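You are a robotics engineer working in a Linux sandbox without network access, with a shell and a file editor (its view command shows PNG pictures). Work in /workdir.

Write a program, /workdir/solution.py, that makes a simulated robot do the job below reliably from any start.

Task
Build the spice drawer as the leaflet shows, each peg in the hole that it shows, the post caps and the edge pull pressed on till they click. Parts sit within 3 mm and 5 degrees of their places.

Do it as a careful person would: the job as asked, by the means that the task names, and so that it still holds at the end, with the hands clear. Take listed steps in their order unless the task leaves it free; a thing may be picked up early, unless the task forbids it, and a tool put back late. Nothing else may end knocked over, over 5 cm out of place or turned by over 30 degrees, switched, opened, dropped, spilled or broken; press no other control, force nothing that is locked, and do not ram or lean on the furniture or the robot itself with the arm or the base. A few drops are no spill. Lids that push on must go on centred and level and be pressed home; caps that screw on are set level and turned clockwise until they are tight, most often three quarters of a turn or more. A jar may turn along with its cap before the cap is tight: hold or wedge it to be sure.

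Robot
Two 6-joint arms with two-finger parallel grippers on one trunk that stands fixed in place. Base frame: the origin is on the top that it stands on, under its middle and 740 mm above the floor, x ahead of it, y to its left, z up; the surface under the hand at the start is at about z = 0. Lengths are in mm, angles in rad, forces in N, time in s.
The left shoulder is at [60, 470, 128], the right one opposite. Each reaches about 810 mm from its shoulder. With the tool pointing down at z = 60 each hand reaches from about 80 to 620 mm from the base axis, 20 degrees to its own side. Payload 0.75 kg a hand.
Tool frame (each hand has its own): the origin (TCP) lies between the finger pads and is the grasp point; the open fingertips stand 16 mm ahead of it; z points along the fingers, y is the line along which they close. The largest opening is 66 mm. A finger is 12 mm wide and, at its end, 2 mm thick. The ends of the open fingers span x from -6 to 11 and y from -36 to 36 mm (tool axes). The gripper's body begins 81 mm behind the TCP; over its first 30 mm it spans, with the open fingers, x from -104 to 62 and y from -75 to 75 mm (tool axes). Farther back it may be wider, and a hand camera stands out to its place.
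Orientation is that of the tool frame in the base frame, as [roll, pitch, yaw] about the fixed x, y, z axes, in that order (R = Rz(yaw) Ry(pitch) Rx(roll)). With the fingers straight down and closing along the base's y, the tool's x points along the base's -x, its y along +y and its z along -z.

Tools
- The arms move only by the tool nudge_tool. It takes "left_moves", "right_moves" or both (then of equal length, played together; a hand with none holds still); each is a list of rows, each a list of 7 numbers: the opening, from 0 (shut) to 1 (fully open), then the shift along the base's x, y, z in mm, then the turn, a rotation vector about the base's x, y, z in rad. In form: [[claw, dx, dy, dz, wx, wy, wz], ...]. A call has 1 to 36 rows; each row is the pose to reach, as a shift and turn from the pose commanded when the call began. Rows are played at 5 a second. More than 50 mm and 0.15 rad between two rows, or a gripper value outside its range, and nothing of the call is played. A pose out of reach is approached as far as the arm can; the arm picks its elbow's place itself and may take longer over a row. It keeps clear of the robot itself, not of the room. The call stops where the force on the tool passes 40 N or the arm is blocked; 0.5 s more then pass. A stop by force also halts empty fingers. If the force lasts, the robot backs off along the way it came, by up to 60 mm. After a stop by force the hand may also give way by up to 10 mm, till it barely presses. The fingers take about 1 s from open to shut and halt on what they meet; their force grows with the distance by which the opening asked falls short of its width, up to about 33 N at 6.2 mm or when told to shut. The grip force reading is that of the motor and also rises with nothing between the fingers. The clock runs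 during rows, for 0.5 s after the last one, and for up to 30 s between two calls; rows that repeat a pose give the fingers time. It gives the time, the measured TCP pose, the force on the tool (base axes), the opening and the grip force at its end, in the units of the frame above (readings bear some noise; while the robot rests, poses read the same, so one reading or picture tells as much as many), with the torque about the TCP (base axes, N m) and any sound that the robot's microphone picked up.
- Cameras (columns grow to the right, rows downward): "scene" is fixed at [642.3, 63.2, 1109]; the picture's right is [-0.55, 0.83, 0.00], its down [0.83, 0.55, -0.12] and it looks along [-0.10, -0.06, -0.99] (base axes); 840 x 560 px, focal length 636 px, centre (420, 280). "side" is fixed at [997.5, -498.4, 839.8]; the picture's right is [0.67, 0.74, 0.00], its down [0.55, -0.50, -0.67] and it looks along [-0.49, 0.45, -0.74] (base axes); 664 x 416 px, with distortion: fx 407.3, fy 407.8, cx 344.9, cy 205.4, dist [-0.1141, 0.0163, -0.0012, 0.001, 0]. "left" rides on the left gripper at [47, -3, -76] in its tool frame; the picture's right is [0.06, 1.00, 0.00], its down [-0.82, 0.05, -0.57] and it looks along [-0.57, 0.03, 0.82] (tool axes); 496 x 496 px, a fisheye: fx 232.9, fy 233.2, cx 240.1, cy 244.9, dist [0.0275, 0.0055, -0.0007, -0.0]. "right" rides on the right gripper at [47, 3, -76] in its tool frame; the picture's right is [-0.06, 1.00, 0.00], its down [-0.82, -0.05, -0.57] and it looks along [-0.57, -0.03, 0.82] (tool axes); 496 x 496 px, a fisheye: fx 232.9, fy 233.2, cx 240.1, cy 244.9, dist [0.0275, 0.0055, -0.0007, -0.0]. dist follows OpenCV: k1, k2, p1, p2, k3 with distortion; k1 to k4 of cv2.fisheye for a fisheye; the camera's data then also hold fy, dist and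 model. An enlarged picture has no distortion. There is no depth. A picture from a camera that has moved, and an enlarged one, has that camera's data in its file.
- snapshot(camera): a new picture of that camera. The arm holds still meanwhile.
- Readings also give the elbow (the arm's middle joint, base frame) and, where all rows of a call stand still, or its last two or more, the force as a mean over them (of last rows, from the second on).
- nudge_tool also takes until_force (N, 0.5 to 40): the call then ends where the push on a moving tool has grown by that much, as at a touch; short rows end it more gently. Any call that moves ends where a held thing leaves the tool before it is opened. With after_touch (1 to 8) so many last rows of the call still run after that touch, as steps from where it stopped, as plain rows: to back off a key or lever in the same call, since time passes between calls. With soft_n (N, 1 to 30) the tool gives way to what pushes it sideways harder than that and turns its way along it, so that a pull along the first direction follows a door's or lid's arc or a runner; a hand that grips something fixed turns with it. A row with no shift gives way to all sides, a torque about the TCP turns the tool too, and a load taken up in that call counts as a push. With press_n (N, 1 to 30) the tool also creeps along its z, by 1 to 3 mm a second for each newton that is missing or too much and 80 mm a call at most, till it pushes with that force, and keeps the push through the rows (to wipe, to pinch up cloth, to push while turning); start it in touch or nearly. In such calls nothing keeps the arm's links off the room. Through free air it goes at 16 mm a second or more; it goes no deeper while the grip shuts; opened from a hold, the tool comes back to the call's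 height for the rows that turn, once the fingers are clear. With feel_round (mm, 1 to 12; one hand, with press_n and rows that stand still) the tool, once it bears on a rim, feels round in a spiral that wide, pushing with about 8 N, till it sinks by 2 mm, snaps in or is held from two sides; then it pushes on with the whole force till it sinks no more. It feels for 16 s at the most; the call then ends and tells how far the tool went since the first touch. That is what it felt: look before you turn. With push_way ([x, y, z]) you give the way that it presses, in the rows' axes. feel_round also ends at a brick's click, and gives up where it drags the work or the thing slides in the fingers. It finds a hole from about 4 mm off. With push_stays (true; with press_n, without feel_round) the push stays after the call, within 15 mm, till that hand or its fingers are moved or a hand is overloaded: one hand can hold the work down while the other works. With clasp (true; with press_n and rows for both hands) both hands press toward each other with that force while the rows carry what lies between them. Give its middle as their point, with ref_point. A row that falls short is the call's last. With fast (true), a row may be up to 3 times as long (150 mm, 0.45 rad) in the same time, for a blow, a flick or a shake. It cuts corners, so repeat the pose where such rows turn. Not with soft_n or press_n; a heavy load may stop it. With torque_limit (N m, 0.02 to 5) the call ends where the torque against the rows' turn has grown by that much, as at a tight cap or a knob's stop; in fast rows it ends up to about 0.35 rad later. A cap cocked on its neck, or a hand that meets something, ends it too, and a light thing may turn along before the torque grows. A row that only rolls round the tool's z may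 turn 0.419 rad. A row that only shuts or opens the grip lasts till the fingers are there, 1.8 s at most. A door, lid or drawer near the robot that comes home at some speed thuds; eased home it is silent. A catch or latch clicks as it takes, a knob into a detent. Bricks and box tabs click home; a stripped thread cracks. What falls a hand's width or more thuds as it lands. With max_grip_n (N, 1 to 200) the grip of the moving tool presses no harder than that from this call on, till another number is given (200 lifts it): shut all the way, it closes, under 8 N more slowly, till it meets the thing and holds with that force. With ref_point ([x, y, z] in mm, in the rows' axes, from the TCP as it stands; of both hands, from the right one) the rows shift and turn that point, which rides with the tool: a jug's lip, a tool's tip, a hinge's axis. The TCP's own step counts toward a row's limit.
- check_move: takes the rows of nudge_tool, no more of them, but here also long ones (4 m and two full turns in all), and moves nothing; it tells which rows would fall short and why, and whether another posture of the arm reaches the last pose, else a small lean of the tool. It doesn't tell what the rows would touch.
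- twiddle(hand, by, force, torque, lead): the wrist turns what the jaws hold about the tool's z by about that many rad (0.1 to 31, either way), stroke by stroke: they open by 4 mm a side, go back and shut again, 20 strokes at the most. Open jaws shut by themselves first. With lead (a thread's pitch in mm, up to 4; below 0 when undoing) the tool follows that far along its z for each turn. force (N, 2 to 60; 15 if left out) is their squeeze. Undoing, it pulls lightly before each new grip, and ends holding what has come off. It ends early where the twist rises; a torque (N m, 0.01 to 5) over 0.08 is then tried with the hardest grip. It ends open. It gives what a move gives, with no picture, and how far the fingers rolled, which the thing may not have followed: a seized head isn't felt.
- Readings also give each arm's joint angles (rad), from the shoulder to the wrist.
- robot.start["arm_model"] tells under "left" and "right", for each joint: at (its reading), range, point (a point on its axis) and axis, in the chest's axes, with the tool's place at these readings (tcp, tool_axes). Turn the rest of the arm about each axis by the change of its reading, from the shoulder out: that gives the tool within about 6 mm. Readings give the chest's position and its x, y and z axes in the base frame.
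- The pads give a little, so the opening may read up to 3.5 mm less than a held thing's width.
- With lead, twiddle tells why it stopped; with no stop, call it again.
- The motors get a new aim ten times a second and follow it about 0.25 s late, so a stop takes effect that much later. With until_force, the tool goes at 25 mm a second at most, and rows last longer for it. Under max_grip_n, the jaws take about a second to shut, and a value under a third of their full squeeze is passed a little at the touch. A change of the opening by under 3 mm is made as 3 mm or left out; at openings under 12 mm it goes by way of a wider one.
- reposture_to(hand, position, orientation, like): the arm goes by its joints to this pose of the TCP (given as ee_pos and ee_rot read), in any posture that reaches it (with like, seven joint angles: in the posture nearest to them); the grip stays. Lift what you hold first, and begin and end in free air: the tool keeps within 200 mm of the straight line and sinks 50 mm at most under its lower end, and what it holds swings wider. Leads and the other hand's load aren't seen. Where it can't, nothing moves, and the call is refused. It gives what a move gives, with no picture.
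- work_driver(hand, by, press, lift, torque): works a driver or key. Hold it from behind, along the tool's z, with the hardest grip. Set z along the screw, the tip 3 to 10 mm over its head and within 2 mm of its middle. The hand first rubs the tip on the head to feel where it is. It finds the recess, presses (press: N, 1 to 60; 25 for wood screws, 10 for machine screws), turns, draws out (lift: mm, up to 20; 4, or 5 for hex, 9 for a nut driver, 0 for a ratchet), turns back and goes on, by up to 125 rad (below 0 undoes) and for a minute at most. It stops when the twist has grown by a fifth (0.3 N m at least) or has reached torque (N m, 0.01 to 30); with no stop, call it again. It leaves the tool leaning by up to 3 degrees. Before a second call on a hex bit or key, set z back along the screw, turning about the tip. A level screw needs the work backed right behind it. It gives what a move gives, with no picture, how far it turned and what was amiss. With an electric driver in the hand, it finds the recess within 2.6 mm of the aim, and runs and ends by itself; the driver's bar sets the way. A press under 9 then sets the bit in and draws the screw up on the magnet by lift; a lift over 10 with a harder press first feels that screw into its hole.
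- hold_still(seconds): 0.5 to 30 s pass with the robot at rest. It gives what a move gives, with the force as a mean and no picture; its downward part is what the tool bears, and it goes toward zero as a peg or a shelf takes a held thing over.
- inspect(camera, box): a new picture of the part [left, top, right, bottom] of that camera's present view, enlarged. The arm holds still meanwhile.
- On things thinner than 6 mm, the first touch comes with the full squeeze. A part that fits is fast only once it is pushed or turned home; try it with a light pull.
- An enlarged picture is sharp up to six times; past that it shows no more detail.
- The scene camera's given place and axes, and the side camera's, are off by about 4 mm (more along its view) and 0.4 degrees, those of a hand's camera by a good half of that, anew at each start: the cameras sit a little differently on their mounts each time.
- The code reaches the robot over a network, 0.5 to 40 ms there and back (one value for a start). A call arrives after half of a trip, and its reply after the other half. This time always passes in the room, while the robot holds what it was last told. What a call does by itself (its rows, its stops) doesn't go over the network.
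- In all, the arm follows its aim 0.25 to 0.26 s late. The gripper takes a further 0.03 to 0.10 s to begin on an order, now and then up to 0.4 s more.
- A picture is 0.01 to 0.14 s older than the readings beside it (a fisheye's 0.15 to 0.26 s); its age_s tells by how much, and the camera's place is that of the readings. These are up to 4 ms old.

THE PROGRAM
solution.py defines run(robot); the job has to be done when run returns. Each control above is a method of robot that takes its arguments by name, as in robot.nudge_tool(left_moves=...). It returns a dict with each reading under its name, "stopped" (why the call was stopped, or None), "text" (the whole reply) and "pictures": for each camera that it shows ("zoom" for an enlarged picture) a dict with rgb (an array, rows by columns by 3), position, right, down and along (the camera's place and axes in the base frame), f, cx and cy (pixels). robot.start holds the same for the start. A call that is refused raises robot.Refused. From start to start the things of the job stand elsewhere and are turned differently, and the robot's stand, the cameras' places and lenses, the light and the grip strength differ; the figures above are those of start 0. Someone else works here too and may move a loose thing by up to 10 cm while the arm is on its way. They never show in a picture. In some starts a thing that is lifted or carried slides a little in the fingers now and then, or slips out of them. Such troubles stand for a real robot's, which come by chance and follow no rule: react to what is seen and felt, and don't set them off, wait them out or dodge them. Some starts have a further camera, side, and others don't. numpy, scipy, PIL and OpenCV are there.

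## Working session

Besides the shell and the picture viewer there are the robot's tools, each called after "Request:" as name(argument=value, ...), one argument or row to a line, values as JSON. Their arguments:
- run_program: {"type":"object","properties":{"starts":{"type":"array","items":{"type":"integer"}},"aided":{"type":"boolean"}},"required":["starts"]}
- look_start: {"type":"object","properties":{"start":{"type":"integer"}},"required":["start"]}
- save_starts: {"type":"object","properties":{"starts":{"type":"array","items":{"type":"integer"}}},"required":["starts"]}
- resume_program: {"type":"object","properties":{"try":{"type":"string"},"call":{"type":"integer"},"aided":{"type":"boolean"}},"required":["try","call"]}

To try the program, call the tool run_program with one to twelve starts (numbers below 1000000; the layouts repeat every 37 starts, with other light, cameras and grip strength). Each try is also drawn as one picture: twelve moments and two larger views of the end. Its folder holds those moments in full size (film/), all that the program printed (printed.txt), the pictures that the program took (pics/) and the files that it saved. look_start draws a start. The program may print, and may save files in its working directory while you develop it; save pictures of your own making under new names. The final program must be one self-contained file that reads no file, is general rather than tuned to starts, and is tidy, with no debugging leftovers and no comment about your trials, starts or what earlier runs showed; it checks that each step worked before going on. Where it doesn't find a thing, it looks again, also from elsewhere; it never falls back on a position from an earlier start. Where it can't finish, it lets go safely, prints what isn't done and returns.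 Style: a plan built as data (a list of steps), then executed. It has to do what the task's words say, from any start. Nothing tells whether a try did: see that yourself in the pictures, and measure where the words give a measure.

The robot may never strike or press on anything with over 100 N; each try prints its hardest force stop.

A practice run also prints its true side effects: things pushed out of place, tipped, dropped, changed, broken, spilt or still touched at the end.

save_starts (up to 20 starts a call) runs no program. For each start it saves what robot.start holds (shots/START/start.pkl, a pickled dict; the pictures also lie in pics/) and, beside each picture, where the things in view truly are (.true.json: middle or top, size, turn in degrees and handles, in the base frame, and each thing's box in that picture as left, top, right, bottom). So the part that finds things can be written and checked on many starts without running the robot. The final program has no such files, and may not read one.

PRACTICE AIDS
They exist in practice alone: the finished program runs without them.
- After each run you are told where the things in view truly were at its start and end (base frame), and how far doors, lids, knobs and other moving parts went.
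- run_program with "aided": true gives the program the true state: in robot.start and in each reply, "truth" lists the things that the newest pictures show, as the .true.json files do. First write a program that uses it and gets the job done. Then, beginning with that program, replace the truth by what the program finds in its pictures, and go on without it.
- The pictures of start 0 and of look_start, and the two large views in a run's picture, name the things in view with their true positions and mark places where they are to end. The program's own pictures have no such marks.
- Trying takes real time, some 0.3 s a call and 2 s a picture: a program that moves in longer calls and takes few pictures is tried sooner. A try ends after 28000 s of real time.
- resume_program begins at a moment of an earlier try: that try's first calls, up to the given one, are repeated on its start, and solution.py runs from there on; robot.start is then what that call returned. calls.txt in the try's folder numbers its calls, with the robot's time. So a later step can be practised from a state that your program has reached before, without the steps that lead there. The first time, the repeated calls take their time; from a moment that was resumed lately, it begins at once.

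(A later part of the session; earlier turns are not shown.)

```bash
cd /workdir && sed -n 1900,2340p solution.py
```

```text
def sight_board(cell, arm):
    """Has a hand look at the drawer bottom and the tray, and learn from it where it truly is."""
    view = cell.link.picture(arm.hand)
    sight, bodies = cell.sight([view], (), [t for t in cell.things if t.kind in (BOTTOM_KIND, TRAY_KIND, PEG_KIND)], (15, 15, 15, 4, 4, 4))
    camera, seen = bodies[arm.hand], [b for b in sight.bodies if b.used]
    grid = offset_grid(0, 0, (8, 8), (4, 0.7), (4, 0.7), (3, 1)) if arm.sightings else offset_grid(0, 0, (15, 15), (11, 1), (11, 1), (8, 2))
    share = sight.best_of(camera, sight.search(camera, grid, [view], seen, slack=3, keep=3 if arm.sightings else 8) + [camera.T], (12, 8, 4, 2))
    if share > 0.5:
        arm.learn(camera.T, camera.spread)
        cell.wood[arm.hand] = wood_tint(view, camera.T, cell.board.T)


def sight_fingers(cell, arm):
    """Has a hand look at its own open fingers, to learn where its camera sits."""
    view = cell.link.picture(arm.hand)
    mount, fingers = Body(None, arm.mount, (2.3, 2.3, 2.3, 0.1, 0.1, 0.1)), Body(OPEN_FINGERS, SAME)
    sight = Sight({view: mount}, [fingers])
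    if sight.best_of(mount, sight.search(mount, offset_grid((6, 0.7), (6, 0.7), (6, 1.5), 0, 0, 0), [view], [fingers], slack=1), (4, 3, 2)) > 0.7:
        arm.mount = mount.T


def calibrate(cell, arm):
    """Learns how an arm's readings err, from looks at the drawer bottom from a few sides."""
    side, arm.error, arm.sightings = arm.side, np.zeros(15), []
    for offset, heading, pitch in [((10, 110, 190), -0.6, 0.45), ((-30, 60, 140), -1.4, 0.6), ((40, 110, 120), -0.3, 0.8), ((20, 60, 110), -0.9, 0.75)]:
        T = tool_pose(cell.board.T[:3, 3] + np.multiply(offset, (1, side, 1)), side * heading, pitch)
        while arm.posture(T)[2] < 0.95:
            T = shifted(T, (-5, 5 * side, 0))
        cell.travel(arm, T)
        if not arm.sightings:
            sight_fingers(cell, arm)
        sight_board(cell, arm)
    cell.park(arm)
    if follow(cell, cell.board) > 3 or len(arm.sightings) < 2:
        raise Trouble(f"the {arm.hand} hand didn't get a steady view of the drawer bottom")


# ---------------------------------------------------------------- picking up, passing and carrying

NEARBY, ASIDE = offset_grid((6, 1), (6, 1), (4, 2), 0, 0, (2, 2)), offset_grid(0, (6, 1), (4, 2), 0, 0, (2, 1))
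SLID = offset_grid((24, 2), 0, (34, 2), 0, (40, 2), 0) - (0, 0, 8, 0, 0, 0)
HELD_OUT = offset_grid((8, 1), (8, 1), (8, 1), 0, 0, 0)


def arrive(arm, T, start, tolerance):
    """Comes slowly from start to a tool pose, and once more with its miss made up if that is too large."""
    aim = T
    for _ in range(3):
        arm.go(shifted(start, aim[:3, 3] - T[:3, 3]), speed=12)
        arm.go(aim, speed=5)
        miss = arm.T[:3, 3] - T[:3, 3]
        if (np.abs(miss @ T[:3, :3]) < tolerance).all():
            return
        aim = shifted(aim, -0.5 * miss)


def lay_on_pads(arm):
    """Takes the faces of what a hand holds to lie flat on the pads, wherever it has slid between them."""
    arm.load.local = small_pose(as_vector(arm.load.local @ arm.grasp) * (1, 0, 1, 0, 1, 0)) @ inv(arm.grasp)


def close_on(arm, part, grip):
    arm.grip(0, rows=2)
    if not -4 < arm.width - grip.width < 2.5:
        part.kind.shun(grip.G)
        arm.grip(grip.width + PICK_SPREAD)
        arm.stand()
        arm.go(arm.T @ at(0, 0, -STAND_OFF), speed=8)
        raise Trouble(f"the fingers didn't close on the {part.kind.name}")
    arm.stand()
    part.put(part.T, arm)
    arm.load, arm.load_width, arm.grasp = part, grip.width, grip.G
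    lay_on_pads(arm)


def check_hold(arm):
    if not arm.holds:
        raise Trouble(f"the {arm.load.kind.name} slipped out of the fingers")


def reach_for(cell, part, grip):
    """Brings the open fingers round a part."""
    arm = grip.arm
    arm.grip(grip.width + PICK_SPREAD)
    near = part.T @ grip.G @ at(0, 0, -STAND_OFF)
    cell.travel_near(arm, [near @ at(0, 0, -40), shifted(near, 40 * UP), shifted(near @ at(0, 0, -15), 15 * UP), near])
    edge_on = part.kind.long and part.T[2, 2] > 0.9
    sigma = EDGE_ON if edge_on else LEANING if part.kind in (PEG_KIND, POST_KIND) else STANDING
    for offsets in (ASIDE if edge_on else NEARBY, None):
        bodies = cell.from_hands({arm: around((part.T @ grip.G)[:3, 3], 35)}, {part: sigma}, cell.fixtures, offsets)
        if bodies[part].score < SEEN:
            cell.forget(part)
            raise Trouble(f"the {part.kind.name} isn't where it was")
        cell.believe(bodies, [part])
        if offsets is not None:
            if part.strayed and part.kind.marks and turn_about_if_wrong(cell, part, cell.last_views) is not None:
                raise Trouble(f"the {part.kind.name} lies the other way round")
            arm.go(part.T @ grip.G @ at(0, 0, -STAND_OFF), speed=12)
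    arrive(arm, part.T @ grip.G, part.T @ grip.G @ at(0, 0, -20), (2.0, 2.5, 2.0))


def pick_up(cell, part, grip, swivel=SAME):
    try:
        reach_for(cell, part, Grips(grip.arm, swivel @ grip.G, grip.width, grip.cost))
    except Trouble:
        part.kind.shun(grip.G)
        raise
    part.put(part.T @ swivel, part.holder)
    close_on(grip.arm, part, grip)
    grip.arm.go(shifted(grip.arm.T, UP * LIFT), speed=6)
    check_hold(grip.arm)
    cell.back_off(grip.arm)


def look_at_load(cell, arm, used, points):
    """Has both hands measure how a part lies in the fingers of one, and where it is among the used things."""
    part = arm.load
    check_hold(arm)
    lay_on_pads(arm)
    bodies = cell.from_hands({arm: points, arm.other: np.vstack([points, part.corners])}, {part: HELD}, used, SLID)
    before, part.score = part.score, bodies[part].score
    if part.score < SEEN:
        raise (NoWay if before < SEEN else Trouble)(f"the {part.kind.name} can't be made out in the fingers")
    cell.believe(bodies, [part])
    if part.strayed and part.kind.marks and part.kind not in (CAP_KIND, PULL_KIND):
        part.strayed, turn = False, turn_about_if_wrong(cell, part, cell.last_views)
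        if turn is not None:
            arm.grasp = inv(turn) @ arm.grasp
            raise Trouble(f"the {part.kind.name} is the other way round in the fingers")


def hold_out(cell, part, meeting):
    cell.travel(part.holder, meeting @ inv(part.local))
    check_hold(part.holder)


def pass_over(cell, part, meeting, grip):
    giver, taker = part.holder, grip.arm
    hold_out(cell, part, meeting)
    taker.grip(grip.width + PASS_SPREAD)
    near = part.T @ grip.G @ at(0, 0, -STAND_OFF)
    cell.travel_near(taker, [near @ at(0, 0, -35), near @ at(0, 0, -15), near])
    sigma = (1.5, 5, 1.5, 2, 0.7, 2) if part.kind.long else (5, 5, 5, 2, 2, 2)
    for offsets in (HELD_OUT * (0.25, 1, 0.25, 1, 1, 1) if part.kind.long else HELD_OUT, None):
        body = cell.from_hands({taker: around((part.T @ grip.G)[:3, 3], 35)}, {part: sigma}, (), offsets)[part]
        check_hold(giver)
        if body.score < SEEN:
            raise Trouble(f"the {part.kind.name} can't be made out for the hand-over")
        taker.bias = squared_up(part.T @ inv(body.T) @ taker.bias)
        if offsets is not None:
            taker.go(part.T @ grip.G @ at(0, 0, -STAND_OFF + 8), speed=12)
    arrive(taker, part.T @ grip.G, part.T @ grip.G @ at(0, 0, -20), (1.5, 2.5, 1.5))
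    close_on(taker, part, grip)
    giver.load = None
    giver.relax()
    giver.grip(giver.load_width + RELEASE_SPREAD, rows=2)
    giver.stand()
    giver.go(giver.T @ at(0, 0, -STAND_OFF - 15), speed=10)
    check_hold(taker)
    cell.park(giver)


def find_route(cell, step, parts):
    """The part in a hand, or else the best of these parts at rest, and the way for it to the hand that can do the step."""
    kind = step.kind

    @functools.cache
    def last_grips(*but):
        ends = {arm: grips_at(arm, kind, cell.board.T @ step.release, step.rise, RELEASE_SPREAD, cell.obstacles(*but), kind.blindness()) for arm in cell.arms}
        for arm in ends:
            ends[arm].cost += step.strain(arm, cell.board.T, ends[arm].G)
        return ends

    for arm in cell.arms:
        if arm.load:
            grip = Grips(arm, inv(arm.load.local)[None], np.array([arm.load_width]), np.zeros(1))
            return arm.load, best_route(kind, [Route(step.costs(cell, arm).min(), [grip[0]], [])], [grip], last_grips(), cell.obstacles())
    best = None, Route(np.inf, [], [])
    for most in (1, 3):
        for part in parts:
            ends = last_grips(part) if cell.in_the_way(part) else last_grips()
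            route = route_from_rest(kind, part.T, ends, cell.obstacles(part), most)
            # Caps are hard to pass from hand to hand, so each side of the drawer should use its own.
            route.cost += 4 * (kind is CAP_KIND and part.T[1, 3] * step.place[1, 3] < 0)
            best = min(best, (part, route), key=lambda way: way[1].cost)
            if best[1].cost < 1:
                break
        if np.isfinite(best[1].cost):
            break
    return best


def fetch(cell, step, parts):
    """Gets one of the parts into the hand that can do the step; gives that arm."""
    part, route = find_route(cell, step, parts)
    if route.meetings and isinstance(part.holder, Arm):
        hold_out(cell, part, route.meetings[0])
        cell.watch(part.holder, part.T[None])
        look_at_load(cell, part.holder, (), part.corners)
        cell.park(part.holder.other)
        part, route = find_route(cell, step, parts)
    if np.isinf(route.cost):
        raise NoWay(f"there is no way to get the {step.kind.name} to its place")
    if not isinstance(part.holder, Arm):
        pick_up(cell, part, route.grips[0])
    for meeting, grip in zip(route.meetings, route.grips[1:]):
        pass_over(cell, part, meeting, grip)
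    return part.holder


def table_spots(cell, part, arm, rests):
    """Poses in which a part could rest on the table on an arm's side and in view from above, and how far each is from all other things."""
    grid = np.meshgrid(np.arange(260, 621, 40), arm.side * np.arange(180, 501, 40), np.arange(-150, 181, 30) * DEG)
    x, y, yaw = (a.ravel() for a in grid)
    poses = np.concatenate([pose(np.c_[x, y, 0 * x]) @ rot_z(yaw) @ rest for rest in rests])
    poses[:, 2, 3] = -(poses[:, 2, :3] @ part.kind.shape.corners.T).min(1)
    lens = cell.link.lenses["scene"]
    poses = poses[lens.inside(lens.project(apply(inv(cell.scene), poses[:, :3, 3])), 35)]
    others = Blocks.joined([ROBOT_FRAME] + [t.kind.shape.blocks.at(t.T) for t in cell.things if t is not part])
    return poses, part.kind.shape.blocks.at(poses).clearance(others, 70.0)


def resting_place(cell, arm, part, G, width):
    """The best pose on a free spot of the table for a part held by a grip, and its cost.
    Where the hand would touch the table first, the pose is that much higher."""
    rests = part.kind.rests + [tool_pose((0, 0, 0), 0, 0.5) @ inv(G)]
    poses, room = table_spots(cell, part, arm, rests)
    drop = 2 - hand_blocks(width + RELEASE_SPREAD).at(poses @ G).clearance(TABLE, 2.0)
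    poses = shifted(poses, drop[:, None] * UP)
    rank = np.argmax(poses[:, 2, :3] @ np.array(rests)[:, 2, :3].T, 1)
    near_edge = ramp((np.abs(poses[:, :2, 3]) - (560, 420)).max(1), 0, 80)
    cost = 3 * rank + 10 * (rank == len(part.kind.rests)) + 1e3 * (room < 15) - room / 30 + drop / 2 + 2 * near_edge
    cost += np.minimum(reach_cost(arm, poses @ G, LIFT), 1e3)
    poses, cost = poses[np.argsort(cost)[::4][:150]], np.sort(cost)[::4][:150]
    cost += np.minimum(access_cost(arm, poses @ G, width, LIFT, RELEASE_SPREAD, cell.obstacles(part)), 1e3)
    return poses[cost.argmin()], cost.min()


def set_down(cell, arm):
    put_down(cell, arm, resting_place(cell, arm, arm.load, inv(arm.load.local), arm.load_width)[0])


def lay_aside(cell, part):
    """Picks up a part by any grip that there is room for, and lays it where and how it is easier to take; says whether it could.
    If need be the fingers come askew to a small part, and swivel it as they close."""
    kind, ways = part.kind, []
    for angle in (0,) if kind.long else (0, 12, -12, 24, -24, 36, -36):
        T = turned_about(part.T, apply(part.T, kind.shape.middle), UP * angle * DEG)
        for arm in cell.arms:
            grips = grips_at(arm, kind, T, LIFT, PICK_SPREAD, cell.obstacles(part))
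            grips = grips[np.isfinite(grips.cost)]
            if angle and len(grips.G):
                grips = grips[hand_blocks(grips.width.min() + PICK_SPREAD).at(T @ grips.G).clearance(kind.shape.blocks.at(part.T)) > 2]
            grips = grips.sample(16)
            ways += [(grips.cost[i] + resting_place(cell, arm, part, grips.G[i], grips.width[i])[1], grips[i]) for i in range(len(grips.G))]
        if ways:
            grip = min(ways, key=lambda way: way[0])[1]
            pick_up(cell, part, grip, inv(part.T) @ T)
            set_down(cell, grip.arm)
            cell.park()
            return True
    return False


def put_down(cell, arm, T):
    tool = T @ inv(arm.load.local)
    cell.travel_near(arm, [shifted(tool, UP * height) for height in (60, LIFT)])
    check_hold(arm)
    arm.bear([shifted(tool, UP * 8)], np.zeros(3), np.zeros(3), speed=8)
    arm.bear([tool], -2 * UP, np.zeros(3), speed=3)
    release(cell, arm, T, cell.support(T[:3, 3]))


def release(cell, arm, T, holder, weight=0.0):
    """Opens the fingers, as wide as there is room for, on a part that is held down at T with a weight, and draws them back."""
    arm.relax(weight)
    part, arm.load = arm.load, None
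    part.put(T, holder)
    widths = np.minimum(66, arm.load_width + np.array([26, 20, 14, RELEASE_SPREAD]))
    way = arm.T @ np.array([at(0, 0, -share * STAND_OFF) for share in (0, 0.4, 1)])
    room = np.array([hand_blocks(width, arm.load_width).at(way).clearance(cell.obstacles(part), 4.0).min() for width in widths])
    arm.grip(widths[np.argmax(room > room[-1] - 0.5)], rows=2)
    arm.go(way[-1], speed=7)


# ---------------------------------------------------------------- fitting the parts

SEATED, POST_LEAN = (1.5, 1, 4, 2, 2, 2), 0.7


@dataclass
class Step:
    """One part to fit: its place on the drawer bottom, how it goes in, and the heights over its place at which it may catch.
    It is let go drop mm over its place; one that clicks on is brought in with its outer side lowered by the angle dip."""
    kind: Kind
    place: np.ndarray
    how: object
    ledges: tuple
    drop: float = 0.0
    dip: float = 0.0
    part: Thing = None

    def __str__(self):
        return f"the {self.kind.name} at ({self.place[0, 3]:.0f}, {self.place[1, 3]:.0f}) on the drawer bottom"

    @property
    def release(self):
        return shifted(self.place, UP * self.drop)

    @property
    def rise(self):
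        return self.ledges[0] + 14 - self.drop

    @property
    def outward(self):
        return unit(np.sign(self.place[:3, 3]) * (1, 1, 0))

    def strain(self, arm, board, G):
        """What it costs an arm with these grips to dip the part."""
        dipped = turned_about(self.place, self.place[:3, 3], np.cross(UP, self.outward) * self.dip)
        return awkwardness(arm.posture(board @ dipped @ G)) / 2 if self.dip else 0.0

    @property
    def done(self):
        return self.part is not None and self.part.fitted

    def do(self, cell):
        for fixture in cell.fixtures:
            if fixture is cell.board or any(part.holder is fixture for part in cell.loose(self.kind)):
                follow(cell, fixture)
        for part in [part for part in cell.things if part.glimpse and (part.kind is self.kind or cell.in_the_way(part))]:
            size_up(cell, part)
        if not cell.loose(self.kind):
            seek(cell, self.kind, retrieve)
        parts = cell.loose(self.kind)
        fit_part(cell, fetch(cell, self, [part for part in parts if part.holder is cell.board] or parts), self)

    def costs(self, cell, arm, leeway=0.0):
        """What it costs an arm to fit its load as it holds it, for each turn that leaves the part the same."""
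        G = self.kind.turns @ inv(arm.load.local)
        cost = access_cost(arm, cell.board.T @ self.release @ G, arm.load_width, self.rise, RELEASE_SPREAD, cell.obstacles().at(SAME, -leeway))
        return cost + self.strain(arm, cell.board.T, G)


class Fitting:
    """An arm with a part over the place where the part belongs, and the other hand looking on.
    Offsets are poses of the part in the frame of that place; lag is how far the arm trails them on its way down."""

    def __init__(self, cell, arm, step):
        self.cell, self.arm, self.step, self.part, self.lag = cell, arm, step, arm.load, SAME
        self.snags, self.clicks, self.engaged = 0, cell.link.clicks, False
        self.turn = np.argmin(np.minimum(step.costs(cell, arm), 50 + step.costs(cell, arm, LEEWAY)))
        self.place = step.place @ step.kind.turns[self.turn]
        self.outward = step.outward @ self.place[:3, :3]
        self.check_room()
        cell.travel_near(arm, [self.tool(at(0, 0, step.ledges[0] + extra)) for extra in (40, 30, 20, 14)])
        cell.watch(arm, self.goal @ np.array([at(0, 0, step.ledges[0] + 3), at(0, 0, step.drop)]))
        self.look(np.zeros(3))
        self.check_room()

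    def check_room(self):
        if np.isinf(self.step.costs(self.cell, self.arm, LEEWAY)[self.turn]):
            raise Trouble(f"the {self.part.kind.name} can't be fitted as it lies in the fingers")

    def lowest(self, top):
        """How far down from a height the hand has room to take the part."""
        heights = np.linspace(top, self.step.drop, 30)
        tools = shifted(self.goal @ inv(self.part.local), heights[:, None] * UP)
        costs = access_cost(self.arm, tools, self.arm.load_width, 0, RELEASE_SPREAD, self.cell.obstacles())
        return heights[np.logical_and.accumulate(np.isfinite(costs))].min(initial=top)

    @property
    def goal(self):
        return self.cell.board.T @ self.place

    @property
    def offset(self):
        return inv(self.goal) @ self.part.T

    @property
    def held(self):
        """The point of the part that lies between the pads."""
        return apply(inv(self.part.local), PAD_MIDDLE[:3, 3])

    def tool(self, offset):
        return self.goal @ inv(self.lag) @ offset @ inv(self.part.local)

    def where(self, point):
        """How far a point of the part is from where it belongs."""
        return apply(self.offset, point) - point

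    def look(self, nose):
        """Measures the offset anew; but not along a panel that is engaged, as what it touches then leans with it."""
        points = np.vstack([around(apply(T, nose), 22) for T in (self.part.T, self.goal @ at(0, 0, self.step.ledges[0]))])
        held = self.held
        before = self.where(held)
        look_at_load(self.cell, self.arm, self.cell.drawer, points)
        if self.engaged:
            self.arm.bias = shifted(self.arm.bias, self.goal[:3, 0] * (before - self.where(held))[0])

    @property
    def clicked(self):
        return self.cell.link.clicks > self.clicks

    def try_bearing(self, offsets, point, force=0.0, aside=(0, 0, 0), speed=2.0):
        """Goes through the offsets with a point of the part pressing down by a force, and aside; says whether it came through."""
        point = apply(self.part.local, point)
        return self.arm.bear([self.tool(o) for o in offsets], self.goal[:3, :3] @ aside - UP * force, point, speed) and self.arm.holds

    def bear(self, *how, **more):
        if not self.try_bearing(*how, **more):
            check_hold(self.arm)
            raise Snag(f"the {self.part.kind.name} met with too much force")

    def line_up(self, nose, start, offset, tolerance):
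        """Comes from start to an offset, each time by the same way so that the joints' friction acts alike,
        till the nose is over its spot within the tolerance."""
        for attempt in range(4):
            self.bear([start], nose, speed=5)
            self.bear([offset], nose, speed=3)
            self.lag = self.offset @ inv(offset) @ self.lag
            if attempt == 0:
                self.look(nose)
            miss = apply(self.offset, nose) - apply(offset, nose)
            if norm(miss * (1, 1, 0.3)) < tolerance * (1 + attempt / 4):
                return

    def peck(self, nose, ledge, offset, spots, aside, tolerance):
        """Lines the nose up over one spot after another and sets it down, till it is felt and then seen to sink past the ledge.
        offset gives the part's offset for a spot and a height of the nose."""
        for spot in spots:
            self.line_up(nose, offset(spot + aside, ledge + 10), offset(spot, ledge + 3), tolerance)
            self.bear([offset(spot, ledge - 6)], nose)
            if self.where(nose)[2] < ledge - 2.5:
                self.look(nose)
                if self.where(nose)[2] < ledge - 2.5:
                    return
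        raise Snag(f"the {self.part.kind.name} didn't find its way in")

    def check_seat(self, height, *points):
```

```bash
cd /workdir && sed -n 2340,2806p solution.py
```

```text
    def check_seat(self, height, *points):
        for point in points:
            miss = self.where(point)
            if miss[2] > height or norm(miss[:2]) > 8 or self.offset[2, 2] < np.cos(10 * DEG):
                raise Snag(f"the {self.part.kind.name} didn't go home")

    def draw_out(self):
        """Sets the part straight where it is, so that it doesn't take its neighbours along, and lifts it clear."""
        self.arm.relax()
        self.look(np.zeros(3))
        self.lag, self.engaged = SAME, False
        heights = [max(self.where(nose)[2] for nose in self.part.kind.noses), self.step.ledges[0] + 14]
        self.bear([at(0, 0, height) for height in (heights[0], max(heights))], np.zeros(3), speed=3)


def push_in(job):
    """Pegs and posts: pecks at the hole till the part goes in, presses it home, and sets it upright so that it can't spring when let go."""
    ledge = job.step.ledges[0]
    nose = np.array([0, 0, -ledge])
    sideways = unit(np.cross(UP, job.arm.T[:3, 3] - job.arm.shoulder)) @ job.goal[:3, :3]
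    spots = [rot_z(2.4 * k + job.snags)[:2, 0] * max(0, (0.3 + 0.15 * job.snags) * (k - 1)) for k in range(7)]
    job.peck(nose, ledge, lambda spot, height: at(*spot, height), spots, 4 * sideways[:2], 0.45)
    for force in (6.0, 9.0, 6.0, 6.0):
        job.bear([at(0, 0, 2)], nose, force)
        job.look(nose)
        if job.where(nose)[2] < 1.2 and norm(job.offset[:2, 2]) < DEG:
            break
        job.lag = shifted(job.lag, 0.6 * job.where(job.held) * (1, 1, 0))
    job.check_seat(5, nose)


def slide_in(job):
    """Panels: at each ledge, pecks in first the end that is nearer the fingers and then the other;
    then lowers the part as far as the hand has room. From there it slides home by its weight; one that jams rides on a rib."""
    ledges, middle = job.step.ledges, apply(inv(job.part.local), (0, 0, 0))
    first, second = sorted(job.part.kind.noses, key=lambda nose: norm(nose - middle))
    along, length = unit(first - second), norm(first - second)
    across = np.cross(UP, along)
    spots = np.array([0, 0, 1, -1, 2, -2, 3, -3]) * (0.7 + 0.2 * job.snags)
    spots[0] = (0, -1, 1)[job.snags]
    if not job.step.drop:
        spots = (spots + POST_LEAN) * (job.outward @ across)

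    def ends(aside, height, other_aside, other_height, shift):
        turning = (across * (other_height - height) - UP * (other_aside - aside)) / length
        return shifted(turned_about(SAME, first, turning), across * aside + UP * height + along * shift)

    for ledge, shift in zip(ledges, (2.2, 1.0)):
        job.peck(first, ledge, lambda spot, height: ends(spot, height, spot, ledge + 7, -shift), spots, 4, 0.6)
        job.engaged = True
        job.bear([ends(0, ledge - 6, 0, ledge + 9, shift)], first)
        job.peck(second, ledge, lambda spot, height: ends(0, ledge - 7, spot, height, shift), spots, 4, 0.6)
        job.bear([at(0, 0, ledge - 11)], middle)
        job.look(first)
        job.check_seat(ledge - 5, first, second)
    height = ledges[-1] - 11
    lowest = job.lowest(height)
    while height > lowest and job.where(middle)[2] < height + 6:
        height = max(height - 15, lowest)
        job.bear([at(0, 0, height)], middle, speed=4)
    if not height:
        job.bear([SAME], middle, 2.0)
    job.look(first)
    job.check_seat(ledges[-1] - 5, first, second)
    job.check_seat(lowest + 9, middle)


def hook_over(job, nose, slant=SAME):
    """Dips a rim over the outer side of its seat, draws it in against that side, and levels it till the inner rim drops too."""
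    ledge, out = job.step.ledges[0], job.outward

    def dipped(aside, height, share=1.0):
        return shifted(turned_about(SAME, nose, np.cross(UP, out) * job.step.dip * share) @ slant, out * aside + UP * height)

    job.arm.go(job.tool(dipped(0, ledge + 14, 0.5)), speed=8)
    job.look(nose)
    job.arm.go(job.tool(dipped(5, ledge + 6)), speed=3)
    for weight in 1.2 + job.snags + 0.8 * np.arange(3):
        job.bear([dipped(5, ledge)], nose, weight)
        if job.where(nose)[2] < ledge + 1.2:
            break
    for pull in (2.0, 3.0):
        for share, more in ((1, 0), (-0.2, 0.3)):
            job.bear([dipped(-3, ledge, share)], nose, weight + more, -pull * out)
            if job.where(nose) @ out < -10:
                raise Snag(f"the {job.part.kind.name} slipped off its seat")
        job.bear([dipped(0, ledge - 4, 0)], nose, weight + 0.8)
        if job.where(nose)[2] > ledge - 3:
            job.look(nose)
        if job.where(nose)[2] < ledge - 3 or job.clicked:
            return
        weight += 0.8
    raise Snag(f"the {job.part.kind.name} didn't slip over its seat")


def press_home(job):
    """Presses harder and harder, keeping the part centred, till it clicks or the fingers can do no more."""
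    aside, middle = np.zeros(2), np.zeros(3)
    for force in range(4, 37, 4):
        if job.clicked or job.arm.reading("wrist_force")[2] > 28 or not job.try_bearing([at(*aside, 1)], middle, force):
            break
        aside -= 0.7 * job.where(middle)[:2]
    job.arm.relax()
    if job.arm.holds and not job.clicked:
        job.look(middle)
        job.check_seat(5, middle)


def cap_on(job):
    hook_over(job, np.array([0, 0, -job.step.ledges[0]]))
    press_home(job)


def pull_on(job):
    """Sets the pull astride the front with one end low, slides that end against the end of the notch, and lowers the other."""
    along = np.array([0, 1, 0]) * np.sign((inv(job.goal) @ job.arm.T)[1, 2] + 1e-9) * -1
    end = 40 * along
    slant = shifted(turned_about(SAME, end, np.cross(UP, along) * 4 * DEG), -4 * along)
    hook_over(job, end - UP * job.step.ledges[0], slant)
    job.bear([slant], end, 2.0)
    job.look(end)
    job.bear([shifted(slant, 6 * along)], end, 1.5, 1.5 * along)
    job.bear([pose(2 * along)], np.zeros(3), 2.0, 1.0 * along)
    job.look(end)
    job.check_seat(job.step.ledges[0] - 2, end, -end)
    press_home(job)


def press_down(cell, point, proud, most):
    """Presses a point of the drawer that stands proud with shut fingertips, harder and harder up to a force, or till something clicks."""
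    cell.park()
    heading, pitch, roll = (a.ravel() for a in np.meshgrid(np.arange(-180, 180, 10) * DEG, np.arange(0.2, 1.05, 0.1), (0, np.pi)))
    tips = np.c_[np.where(roll, -3.5, 7), 0 * roll, 16 + 0 * roll]
    tools = tool_pose(point, heading, pitch) @ rot_z(roll) @ pose(-tips)
    costs = {arm: access_cost(arm, shifted(tools, UP * (8 - proud)), 0, 30 + proud, 0, cell.obstacles()) + 2 * pitch for arm in cell.arms}
    arm = min(costs, key=lambda arm: costs[arm].min())
    if np.isinf(costs[arm].min()):
        return
    tool, tip, clicks = tools[costs[arm].argmin()], tips[costs[arm].argmin()], cell.link.clicks
    arm.grip(0)
    cell.travel_near(arm, [shifted(tool, UP * height) for height in (60, 35)])
    cell.believe(cell.from_hands({arm: around(point, 60)}, {}, cell.drawer))
    arrive(arm, shifted(tool, UP * 6), shifted(tool, UP * 20), 1.5)
    for force in np.arange(3, most + 1, 5):
        if cell.link.clicks > clicks or not arm.bear([shifted(tool, -UP * proud)], -UP * force, tip, speed=2):
            break
        tool = shifted(tool, -0.7 * (apply(arm.T, tip) - point) * (1, 1, 0))
    arm.relax()
    arm.go(shifted(tool, UP * 30), speed=6)
    arm.grip(66)


def top_of(part, T):
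    """Where to press on a part at T: the middle of its top, or for a panel a point towards its higher end."""
    high = part.kind.shape.bounds[1]
    reach = 0.6 * high[0] * np.sign(T[2, 0]) if part.kind.long else 0
    return apply(T, (reach, 0, high[2]))


def check_fit(cell, arm, part, height):
    """Looks how a part that has been let go at a height sits, and presses it down if it stands proud;
    if it isn't in its place even then, it counts as loose again."""
    place = part.T
    points = np.vstack([part.corners, around(shifted(place, UP * height)[:3, 3], 35)])
    offsets = offset_grid((6, 2), (6, 2), (8 + height / 2, 2), (6, 3), (6, 2), 0) + (0, 0, 4 + height / 2, 0, 0, 0)
    for presses in range(3):
        body = cell.from_hands({arm: points, arm.other: points}, {part: SEATED}, cell.drawer, offsets)[part]
        miss = as_vector(inv(place) @ body.T)
        if body.score < SEEN:
            cell.forget(part)
            break
        centred = norm(miss[:2]) < 4.5 and norm(miss[3:]) < 8 * DEG
        if centred and miss[2] < 2.8:
            return
        if presses == 2 or not centred:
            part.put(body.T, cell.board)
            part.fitted = False
            break
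        posts = {arm: arm.read_joints() for arm in cell.arms}
        press_down(cell, top_of(part, body.T), miss[2], 13)
        cell.park()
        for watcher, post in posts.items():
            cell.travel(watcher, post)
    raise Trouble(f"the {part.kind.name} didn't stay in its place")


def fit_part(cell, arm, step):
    """Fits the part that a hand holds, starting afresh where it snags; lets go and checks how it sits."""
    job = Fitting(cell, arm, step)
    while True:
        try:
            step.how(job)
            break
        except Snag as snag:
            job.snags += 1
            job.draw_out()
            if job.snags == 3:
                raise snag
            job.check_room()
    step.part, job.part.fitted, height = job.part, True, max(0, job.where(step.kind.shape.middle)[2])
    release(cell, arm, job.goal, cell.board, 3.0 if step.how is push_in else 0.0)
    check_fit(cell, arm, job.part, height)
    if step.dip and not job.clicked:
        press_down(cell, top_of(job.part, job.goal), 0, 43)
    cell.park(arm.other, arm)


def share_caps(cell):
    """Passes caps across the bare drawer bottom till each hand has two on its own side of the table."""
    for _ in range(8):
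        follow(cell, cell.board)
        caps = cell.loose(CAP_KIND)
        passing = [cap for cap in caps if cap.holder is cell.board]
        own = {arm: [cap for cap in caps if cap not in passing and cap.T[1, 3] * arm.side > 0] for arm in cell.arms}
        taker = min(own, key=lambda arm: len(own[arm]))
        if passing:
            poses, room = table_spots(cell, passing[0], taker, CAP_KIND.rests[:1])
            costs = [access_cost(taker, poses @ tool_pose((0, 0, 20), 0, pitch), 66, LIFT, 0, cell.obstacles()) for pitch in (0, 0.9)]
            parts, T = passing, poses[np.argmin(np.minimum(costs, 20).sum(0) - room / 10 + 100 * (room < 15))]
        elif len(own[taker.other]) > 2:
            parts, T = own[taker.other], cell.board.T @ at(-30, np.clip(apply(inv(cell.board.T), cell.board.T[:3, 3] * (1, 0, 1))[1], -90, 90), 8.1)
        else:
            return
        step = Step(CAP_KIND, inv(cell.board.T) @ T, None, (18,))
        arm = fetch(cell, step, parts)
        put_down(cell, arm, T @ CAP_KIND.turns[step.costs(cell, arm).argmin()])
        cell.park()


# ---------------------------------------------------------------- sliding the drawer within reach

# An arm counts as blocked if its aim lies much more than OVERREACH mm beyond what it presses on.
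FINGERTIP, SQUEEZE, OVERREACH = np.array([0.0, 0.0, 14.0]), 10.0, 52.0


def stances(cell, steps):
    """Poses for the drawer near the one it first had, with a cost for how hard the steps that are left would be there; the best first."""
    start = cell.board.T
    poses = np.array([start] + [pose((x, y, 0)) @ cell.home @ rot_z(degrees * DEG)
                                for x in (0, -10, -20, -30) for y in range(-24, 25, 12) for degrees in range(-24, 25, 3)])
    others = Blocks.joined([t.kind.shape.blocks.at(t.T, t.kind.margin) for t in cell.things if cell.board not in (t, t.holder)])
    room = np.min([BOTTOM.blocks.at(np.array([blend(start, T, s) for T in poses])).clearance(others) for s in (0.5, 1)], 0)
    distance, angle = np.array([gap(start, T) for T in poses]).T
    cost = np.where(distance + angle > 1e-3, 2 + 2 * ramp(room, 10, 4) + 100 * (room < 3) + distance / 40 + 4 * angle, 0)
    built = [BOTTOM.blocks]
    for step in steps:
        if not step.done:
            G, width, weakness = step.kind.grips
            G = (step.kind.turns[:, None] @ G).reshape(-1, 4, 4)
            width, weakness = np.tile(width, len(step.kind.turns)), np.tile(weakness + step.kind.blindness(), len(step.kind.turns))
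            some = cell.random.permutation(np.flatnonzero((G[:, 2, 2] < 0) & (weakness < 4)))[:500]
            weakness = weakness[some] + tightness(step.release @ G[some], width[some], RELEASE_SPREAD, Blocks.joined(built))
            grips = Grips(None, G[some], width[some], weakness).sample(120)
            least = np.min([(reach_cost(arm, poses[:, None] @ step.release @ grips.G, step.rise) + step.strain(arm, poses[:, None], grips.G)
                             + grips.cost).min(1) for arm in cell.arms], 0)
            cost += np.minimum(least, 10) ** 2 / 4
        built.append(step.kind.shape.blocks.at(step.place))
    return poses[np.argsort(cost)]


def pinch_poses(cell, goal, middle):
    """For each hand, the tool's pose on the drawer bottom with its shut fingers just off the side edge, or the foot of a post there,
    about so far in front of the middle; None if there is no room."""
    board, holds = cell.board, {}
    heading, pitch, roll = (a.ravel() for a in np.meshgrid(np.arange(-180, 180, 10) * DEG, np.arange(0.1, 1.05, 0.1), (0, np.pi)))
    skew = 40 * np.clip(yaw_of(inv(board.T) @ goal) / (10 * DEG), -1, 1)
    for arm, side in zip(cell.arms, SIDE.values()):
        xs = np.clip(middle - side * skew + np.array([-25, 0, 25]), -110, 110)
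        feet = [t.local[0, 3] for t in cell.drawer if t.kind is POST_KIND and norm(t.local[:2, 3] - (xs[1], 128 * side)) < 10]
        spots = [(x, 148 * side, -10) for x in xs] + [(x, 148 * side, 7) for x in feet]
        tools = np.concatenate([tool_pose(spot, heading, pitch) @ rot_z(roll) @ pose(-FINGERTIP) for spot in spots])
        own = Blocks.joined([t.kind.shape.blocks.at(t.local if t.fitted else SAME) for t in cell.drawer])
        cost = tightness(shifted(tools, (0, 4 * side, 0)), np.zeros(len(tools)), 0, own) + 6 * (tools[:, 1, 2] * side + 0.45) ** 2
        cost += 3 * ((tools @ pose(FINGERTIP))[:, 2, 3] > 0)
        cost += np.max([access_cost(arm, blend(board.T, goal, s) @ tools, 0, 40, 0, cell.obstacles(*cell.drawer)) for s in (0, 0.5, 1)], 0)
        if np.isinf(cost.min()):
            return None
        holds[arm] = tools[cost.argmin()]
    return holds


def slide_drawer(cell, goal, holds):
    """Pinches the drawer bottom by its side edges between both hands' fingertips and slides it to a new pose."""
    board, start = cell.board, cell.board.T
    for arm, hold in holds.items():
        beside = start @ shifted(hold, (0, 4 * arm.side, 0))
        arm.grip(0)
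        cell.travel_near(arm, [beside @ at(0, 0, -back) for back in (70, STAND_OFF)])
        cell.believe(cell.from_hands({arm: around(apply(beside, FINGERTIP), 60)}, {}, cell.drawer + cell.fixtures))
        arm.go(beside @ at(0, 0, -STAND_OFF), beside, speed=6)
    drag = {arm: np.zeros(3) for arm in holds}

    def push(way, squeeze):
        for arm in holds:
            give = arm.give(FINGERTIP)
            inward = give @ way[-1, :3, 1] * -arm.side
            squeeze = min(squeeze, (OVERREACH - unit(inward) @ give @ drag[arm]) / norm(inward))
        aims = {arm: arm.aims_along(arm.joints_for(way @ hold), drag[arm] - way[:, :3, 1] * arm.side * squeeze, FINGERTIP) for arm, hold in holds.items()}
        ran = play(cell.link, aims)
        return ran

    holds = {arm: shifted(hold, (0, -6 * arm.side, 0)) for arm, hold in holds.items()}
    for squeeze in (1.0, SQUEEZE / 2, SQUEEZE):
        if not push(np.array([start] * 6), squeeze):
            raise Trouble("the arms met something as they took hold of the drawer bottom")
        if squeeze == SQUEEZE / 2:
            holds = {arm: inv(start) @ arm.T for arm in holds}
    tips, done = np.array([apply(hold, FINGERTIP) for hold in holds.values()]), 0.0
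    for share in (0.2, 0.5, 0.8, 1, 1, 1):
        meant = blend(start, goal, share)
        ran = push(np.array([blend(start, goal, s) for s in np.linspace(done, share, 9)[1:]] + [meant]), SQUEEZE)
        now = np.array([apply(inv(meant) @ arm.T, FINGERTIP) for arm in holds])
        if abs(norm(now[0] - now[1]) - norm(tips[0] - tips[1])) > 14 or np.abs(now[:, 2] - tips[:, 2]).max() > 10:
            raise Trouble("the drawer bottom slipped from between the fingertips")
        swing = rot_z(np.cross(unit(tips[0] - tips[1]), unit(now[0] - now[1]))[2])
        board.put(meant @ shifted(swing, (now - apply(swing, tips)).mean(0) * (1, 1, 0)))
        distance, angle = gap(board.T, goal)
        if not ran or distance < 3 and angle < DEG:
            break
        for arm, tip, rise in zip(holds, tips, now[:, 2] - tips[:, 2]):
            pull = drag[arm][:2] + 0.8 * np.linalg.solve(arm.give(FINGERTIP)[:2, :2], (apply(meant, tip) - apply(board.T, tip))[:2])
            drag[arm] = np.r_[pull * min(1, 0.4 * SQUEEZE / max(norm(pull), 1e-9)), np.clip(drag[arm][2] - 0.4 * rise, -4, 0)]
        done = share
    play(cell.link, {arm: arm.slack_aims() for arm in holds})
    for arm in holds:
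        aside = shifted(arm.T, board.T[:3, 1] * 5 * arm.side)
        arm.go(aside, aside @ at(0, 0, -STAND_OFF), speed=6)
    cell.park()
    look_round(cell)


def bring_within_reach(cell, steps):
    """Slides the drawer, if need be, to where the steps that are left can best be done."""
    for _ in range(3):
        for goal, middle in itertools.product(stances(cell, steps)[:12], (-15, -70, 45, -150, 150)):
            if np.abs(apply(goal, BOTTOM.corners) - cell.board.corners).max() < 5:
                return
            holds = pinch_poses(cell, goal, middle)
            if holds:
                slide_drawer(cell, goal, holds)
                break


# ---------------------------------------------------------------- the job

ATTEMPTS = 8
# A fit or a plan that has nothing to go on ends in one of the errors that follow Trouble.
FAILURES = (Trouble, ValueError, IndexError, cv2.error)


@dataclass
class Chore:
    """A step that fits no part."""
    aim: str
    action: object
    done: bool = False

    def __str__(self):
        return self.aim

    def do(self, cell):
        self.action(cell)
        self.done = True


def plan(holes):
    """The leaflet's steps; places are in the frame of the drawer bottom, with x to its front."""
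    corners = [at(108, -128), at(108, 128, 0, 90), at(-108, -128, 0, -90), at(-108, 128, 0, 180)]
    uprights = [Step(PEG_KIND, at(x, y), push_in, (11.2,)) for x, y in holes] + [Step(POST_KIND, corner, push_in, (13.7,)) for corner in corners]
    rest = [Step(RIBBED_KIND, at(0, -128), slide_in, (80,)),
            Step(PLAIN_KIND, at(0, 128), slide_in, (80,)),
            Step(FRONT_KIND, at(108.4, 0, 0, 90), slide_in, (80,)),
            Step(BACK_KIND, at(-108, 0, 0, -90), slide_in, (80,)),
            Step(LONG_KIND, at(-2.5, 0, 0, 180), slide_in, (70, 52), drop=10),
            *[Step(SHORT_KIND, at(x, -64, 0, 90), slide_in, (70, 53), drop=10) for x in (-35, 35)],
            *[Step(CAP_KIND, shifted(corner, UP * POST_HEIGHT), cap_on, (8,), dip=10 * DEG) for corner in corners],
            Step(PULL_KIND, at(108, 0, NOTCH_HEIGHT), pull_on, (10,), dip=5 * DEG)]
    return [Chore("the caps laid out", share_caps),
            Chore("the drawer bottom within reach", lambda cell: bring_within_reach(cell, uprights + rest)), *uprights,
            Chore("the drawer within reach", lambda cell: bring_within_reach(cell, rest)), *rest, Chore("a last look", look_round)]


def take_stock(cell):
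    """Finds everything on the table and calibrates the arms; gives the holes for the pegs."""
    insist(cell, clear_the_view)
    cell.board = seek(cell, BOTTOM_KIND, find_board)
    seek(cell, LEAFLET_KIND, find_leaflet)
    seek(cell, RACK_KIND, find_holder, RACK_TOP, 3)
    seek(cell, TRAY_KIND, find_holder, TRAY_TOP, 8)
    look_round(cell)
    for arm in cell.arms:
        insist(cell, calibrate, arm)
    for kind in STOCK:
        if cell.lacks(kind):
            seek(cell, kind, find_part)
    for peg in cell.loose(PEG_KIND):
        peg.glimpse = None if peg.T[2, 2] > 0.99 else peg.glimpse
    return seek(cell, LEAFLET_KIND, read_leaflet)


def withdraw(cell):
    """Takes the strain off the arms and brings them out of the way, with what they still hold."""
    for arm in cell.arms:
        arm.relax()
        if arm.load and not arm.holds:
            cell.forget(arm.load)
            arm.load = None
        if not arm.load and arm.width > 66 * arm.claw + 2:
            arm.grip(arm.width + RELEASE_SPREAD, rows=2)
        cell.back_off(arm)
    cell.park()


def insist(cell, action, *more):
    """Tries an action till it works, taking stock anew after each trouble."""
    for attempt in range(1, ATTEMPTS + 1):
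        try:
            if attempt > 1:
                withdraw(cell)
            if attempt > 1 and cell.board:
                look_round(cell)
            return action(cell, *more)
        except FAILURES as trouble:
            if attempt == ATTEMPTS:
                raise
            print(f"Trying again, as {trouble}.")


def advance(cell, steps):
    """Does the first step that isn't done; that may be an earlier one whose part has come loose."""
    step = next(step for step in steps if not step.done)
    if any(arm.load and arm.load.kind is not getattr(step, "kind", None) for arm in cell.arms):
        let_go(cell)
    try:
        step.do(cell)
    except NoWay:
        if any(arm.load for arm in cell.arms):
            let_go(cell)
        else:
            any(lay_aside(cell, part) for part in cell.loose(getattr(step, "kind", CAP_KIND)) if part.strayed)
            bring_within_reach(cell, [s for s in steps if isinstance(s, Step)])
        raise


def let_go(cell):
    withdraw(cell)
    for arm in cell.arms:
        if arm.load:
            set_down(cell, arm)
    cell.park()


def run(robot):
    cell, steps = Cell(robot), None
    try:
        steps = plan(take_stock(cell))
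        for _ in range(len(steps) + ATTEMPTS):
            if not all(step.done for step in steps):
                insist(cell, advance, steps)
    except FAILURES as trouble:
        print(f"Stopped, as {trouble}.")
        try:
            let_go(cell)
        except FAILURES as more:
            print(f"The hands couldn't be cleared, as {more}.")
    undone = ["the whole drawer"] if steps is None else [str(step) for step in steps if not step.done]
    print("Not done: " + "; ".join(undone) if undone else "The spice drawer is built.")
```

```bash
cd /workdir && grep -n -A4 "ran = play(cell.link, aims)" src/*.py; cat final.py | head -60
```

```text
src/work.py:479:        ran = play(cell.link, aims)
src/work.py-480-        log('  tips %.1f' % squeeze, [apply(inv(way[-1]) @ arm.T, FINGERTIP) for arm in holds], [np.array(arm.reading('wrist_force')) for arm in holds], [d.copy() for d in drag.values()])  #dev
src/work.py-481-        return ran
src/work.py-482-
src/work.py-483-    holds = {arm: shifted(hold, (0, -6 * arm.side, 0)) for arm, hold in holds.items()}
"""final build: final.py OUT"""
import re,sys,ast,builtins
s=''.join(open(f'/workdir/src/{f}.py').read() for f in 'geo cam shapes fit find kinds plan arm cell survey carry work main'.split())
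s=s.replace("offsets)  #dev\n\n    def fit_views","offsets)  #dev\n    def fit_views")
s=''.join(l for l in s.splitlines(True) if not l.rstrip().endswith('#dev'))
s=re.sub(r'\n{4,}','\n\n\n',s)
open(sys.argv[1],'w').write(s)
tree=ast.parse(s)
names=[n for n in ast.walk(tree) if isinstance(n,ast.Name)]
stored={n.id for n in names if not isinstance(n.ctx,ast.Load)}|{n.name for n in ast.walk(tree) if isinstance(n,(ast.FunctionDef,ast.ClassDef,ast.ExceptHandler))}|{n.arg for n in ast.walk(tree) if isinstance(n,ast.arg)}|{(a.asname or a.name) for n in ast.walk(tree) if isinstance(n,(ast.Import,ast.ImportFrom)) for a in n.names}
loaded={n.id for n in names if isinstance(n.ctx,ast.Load)}; attrs={n.attr for n in ast.walk(tree) if isinstance(n,ast.Attribute) and isinstance(n.ctx,ast.Load)}
print('undefined',loaded-stored-set(dir(builtins)))
print('unused',{n for n in stored-loaded-attrs if n and not n.startswith('__')})
print('unused attrs',{n.attr for n in ast.walk(tree) if isinstance(n,ast.Attribute)}-attrs)
for f in ast.walk(tree):
    if isinstance(f,ast.FunctionDef):
        ns=[n for n in ast.walk(f) if isinstance(n,ast.Name)]
        u=({n.id for n in ns if isinstance(n.ctx,ast.Store)}|{a.arg for a in f.args.args})-{n.id for n in ns if isinstance(n.ctx,ast.Load)}-{'_','self'}
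        if u: print('  local unused',f.name,u)
print(len(s.splitlines()),'lines; longest',max(map(len,s.splitlines())),'over 140:',sum(len(l)>140 for l in s.splitlines()))
```

```bash
cd /workdir && sed -i '479s/ran = play(cell.link, aims)/return play(cell.link, aims)/;480,481d' src/work.py && sed -n 470,484p src/work.py && ./py final.py solution.py && ./py -c "import ast;ast.parse(open('solution.py').read());print('ok')" ; cp solution.py final_068.py
```

```text
        arm.go(beside @ at(0, 0, -STAND_OFF), beside, speed=6)
    drag = {arm: np.zeros(3) for arm in holds}

    def push(way, squeeze):
        for arm in holds:
            give = arm.give(FINGERTIP)
            inward = give @ way[-1, :3, 1] * -arm.side
            squeeze = min(squeeze, (OVERREACH - unit(inward) @ give @ drag[arm]) / norm(inward))
        aims = {arm: arm.aims_along(arm.joints_for(way @ hold), drag[arm] - way[:, :3, 1] * arm.side * squeeze, FINGERTIP) for arm, hold in holds.items()}
        return play(cell.link, aims)

    holds = {arm: shifted(hold, (0, -6 * arm.side, 0)) for arm, hold in holds.items()}
    for squeeze in (1.0, SQUEEZE / 2, SQUEEZE):
        if not push(np.array([start] * 6), squeeze):
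            raise Trouble("the arms met something as they took hold of the drawer bottom")
undefined set()
unused {'_', 'run'}
unused attrs set()
  local unused read_leaflet {'view'}
  local unused edges {'eye'}
  local unused hides {'eye'}
  local unused shun {'cost'}
2805 lines; longest 158 over 140: 28
ok
```

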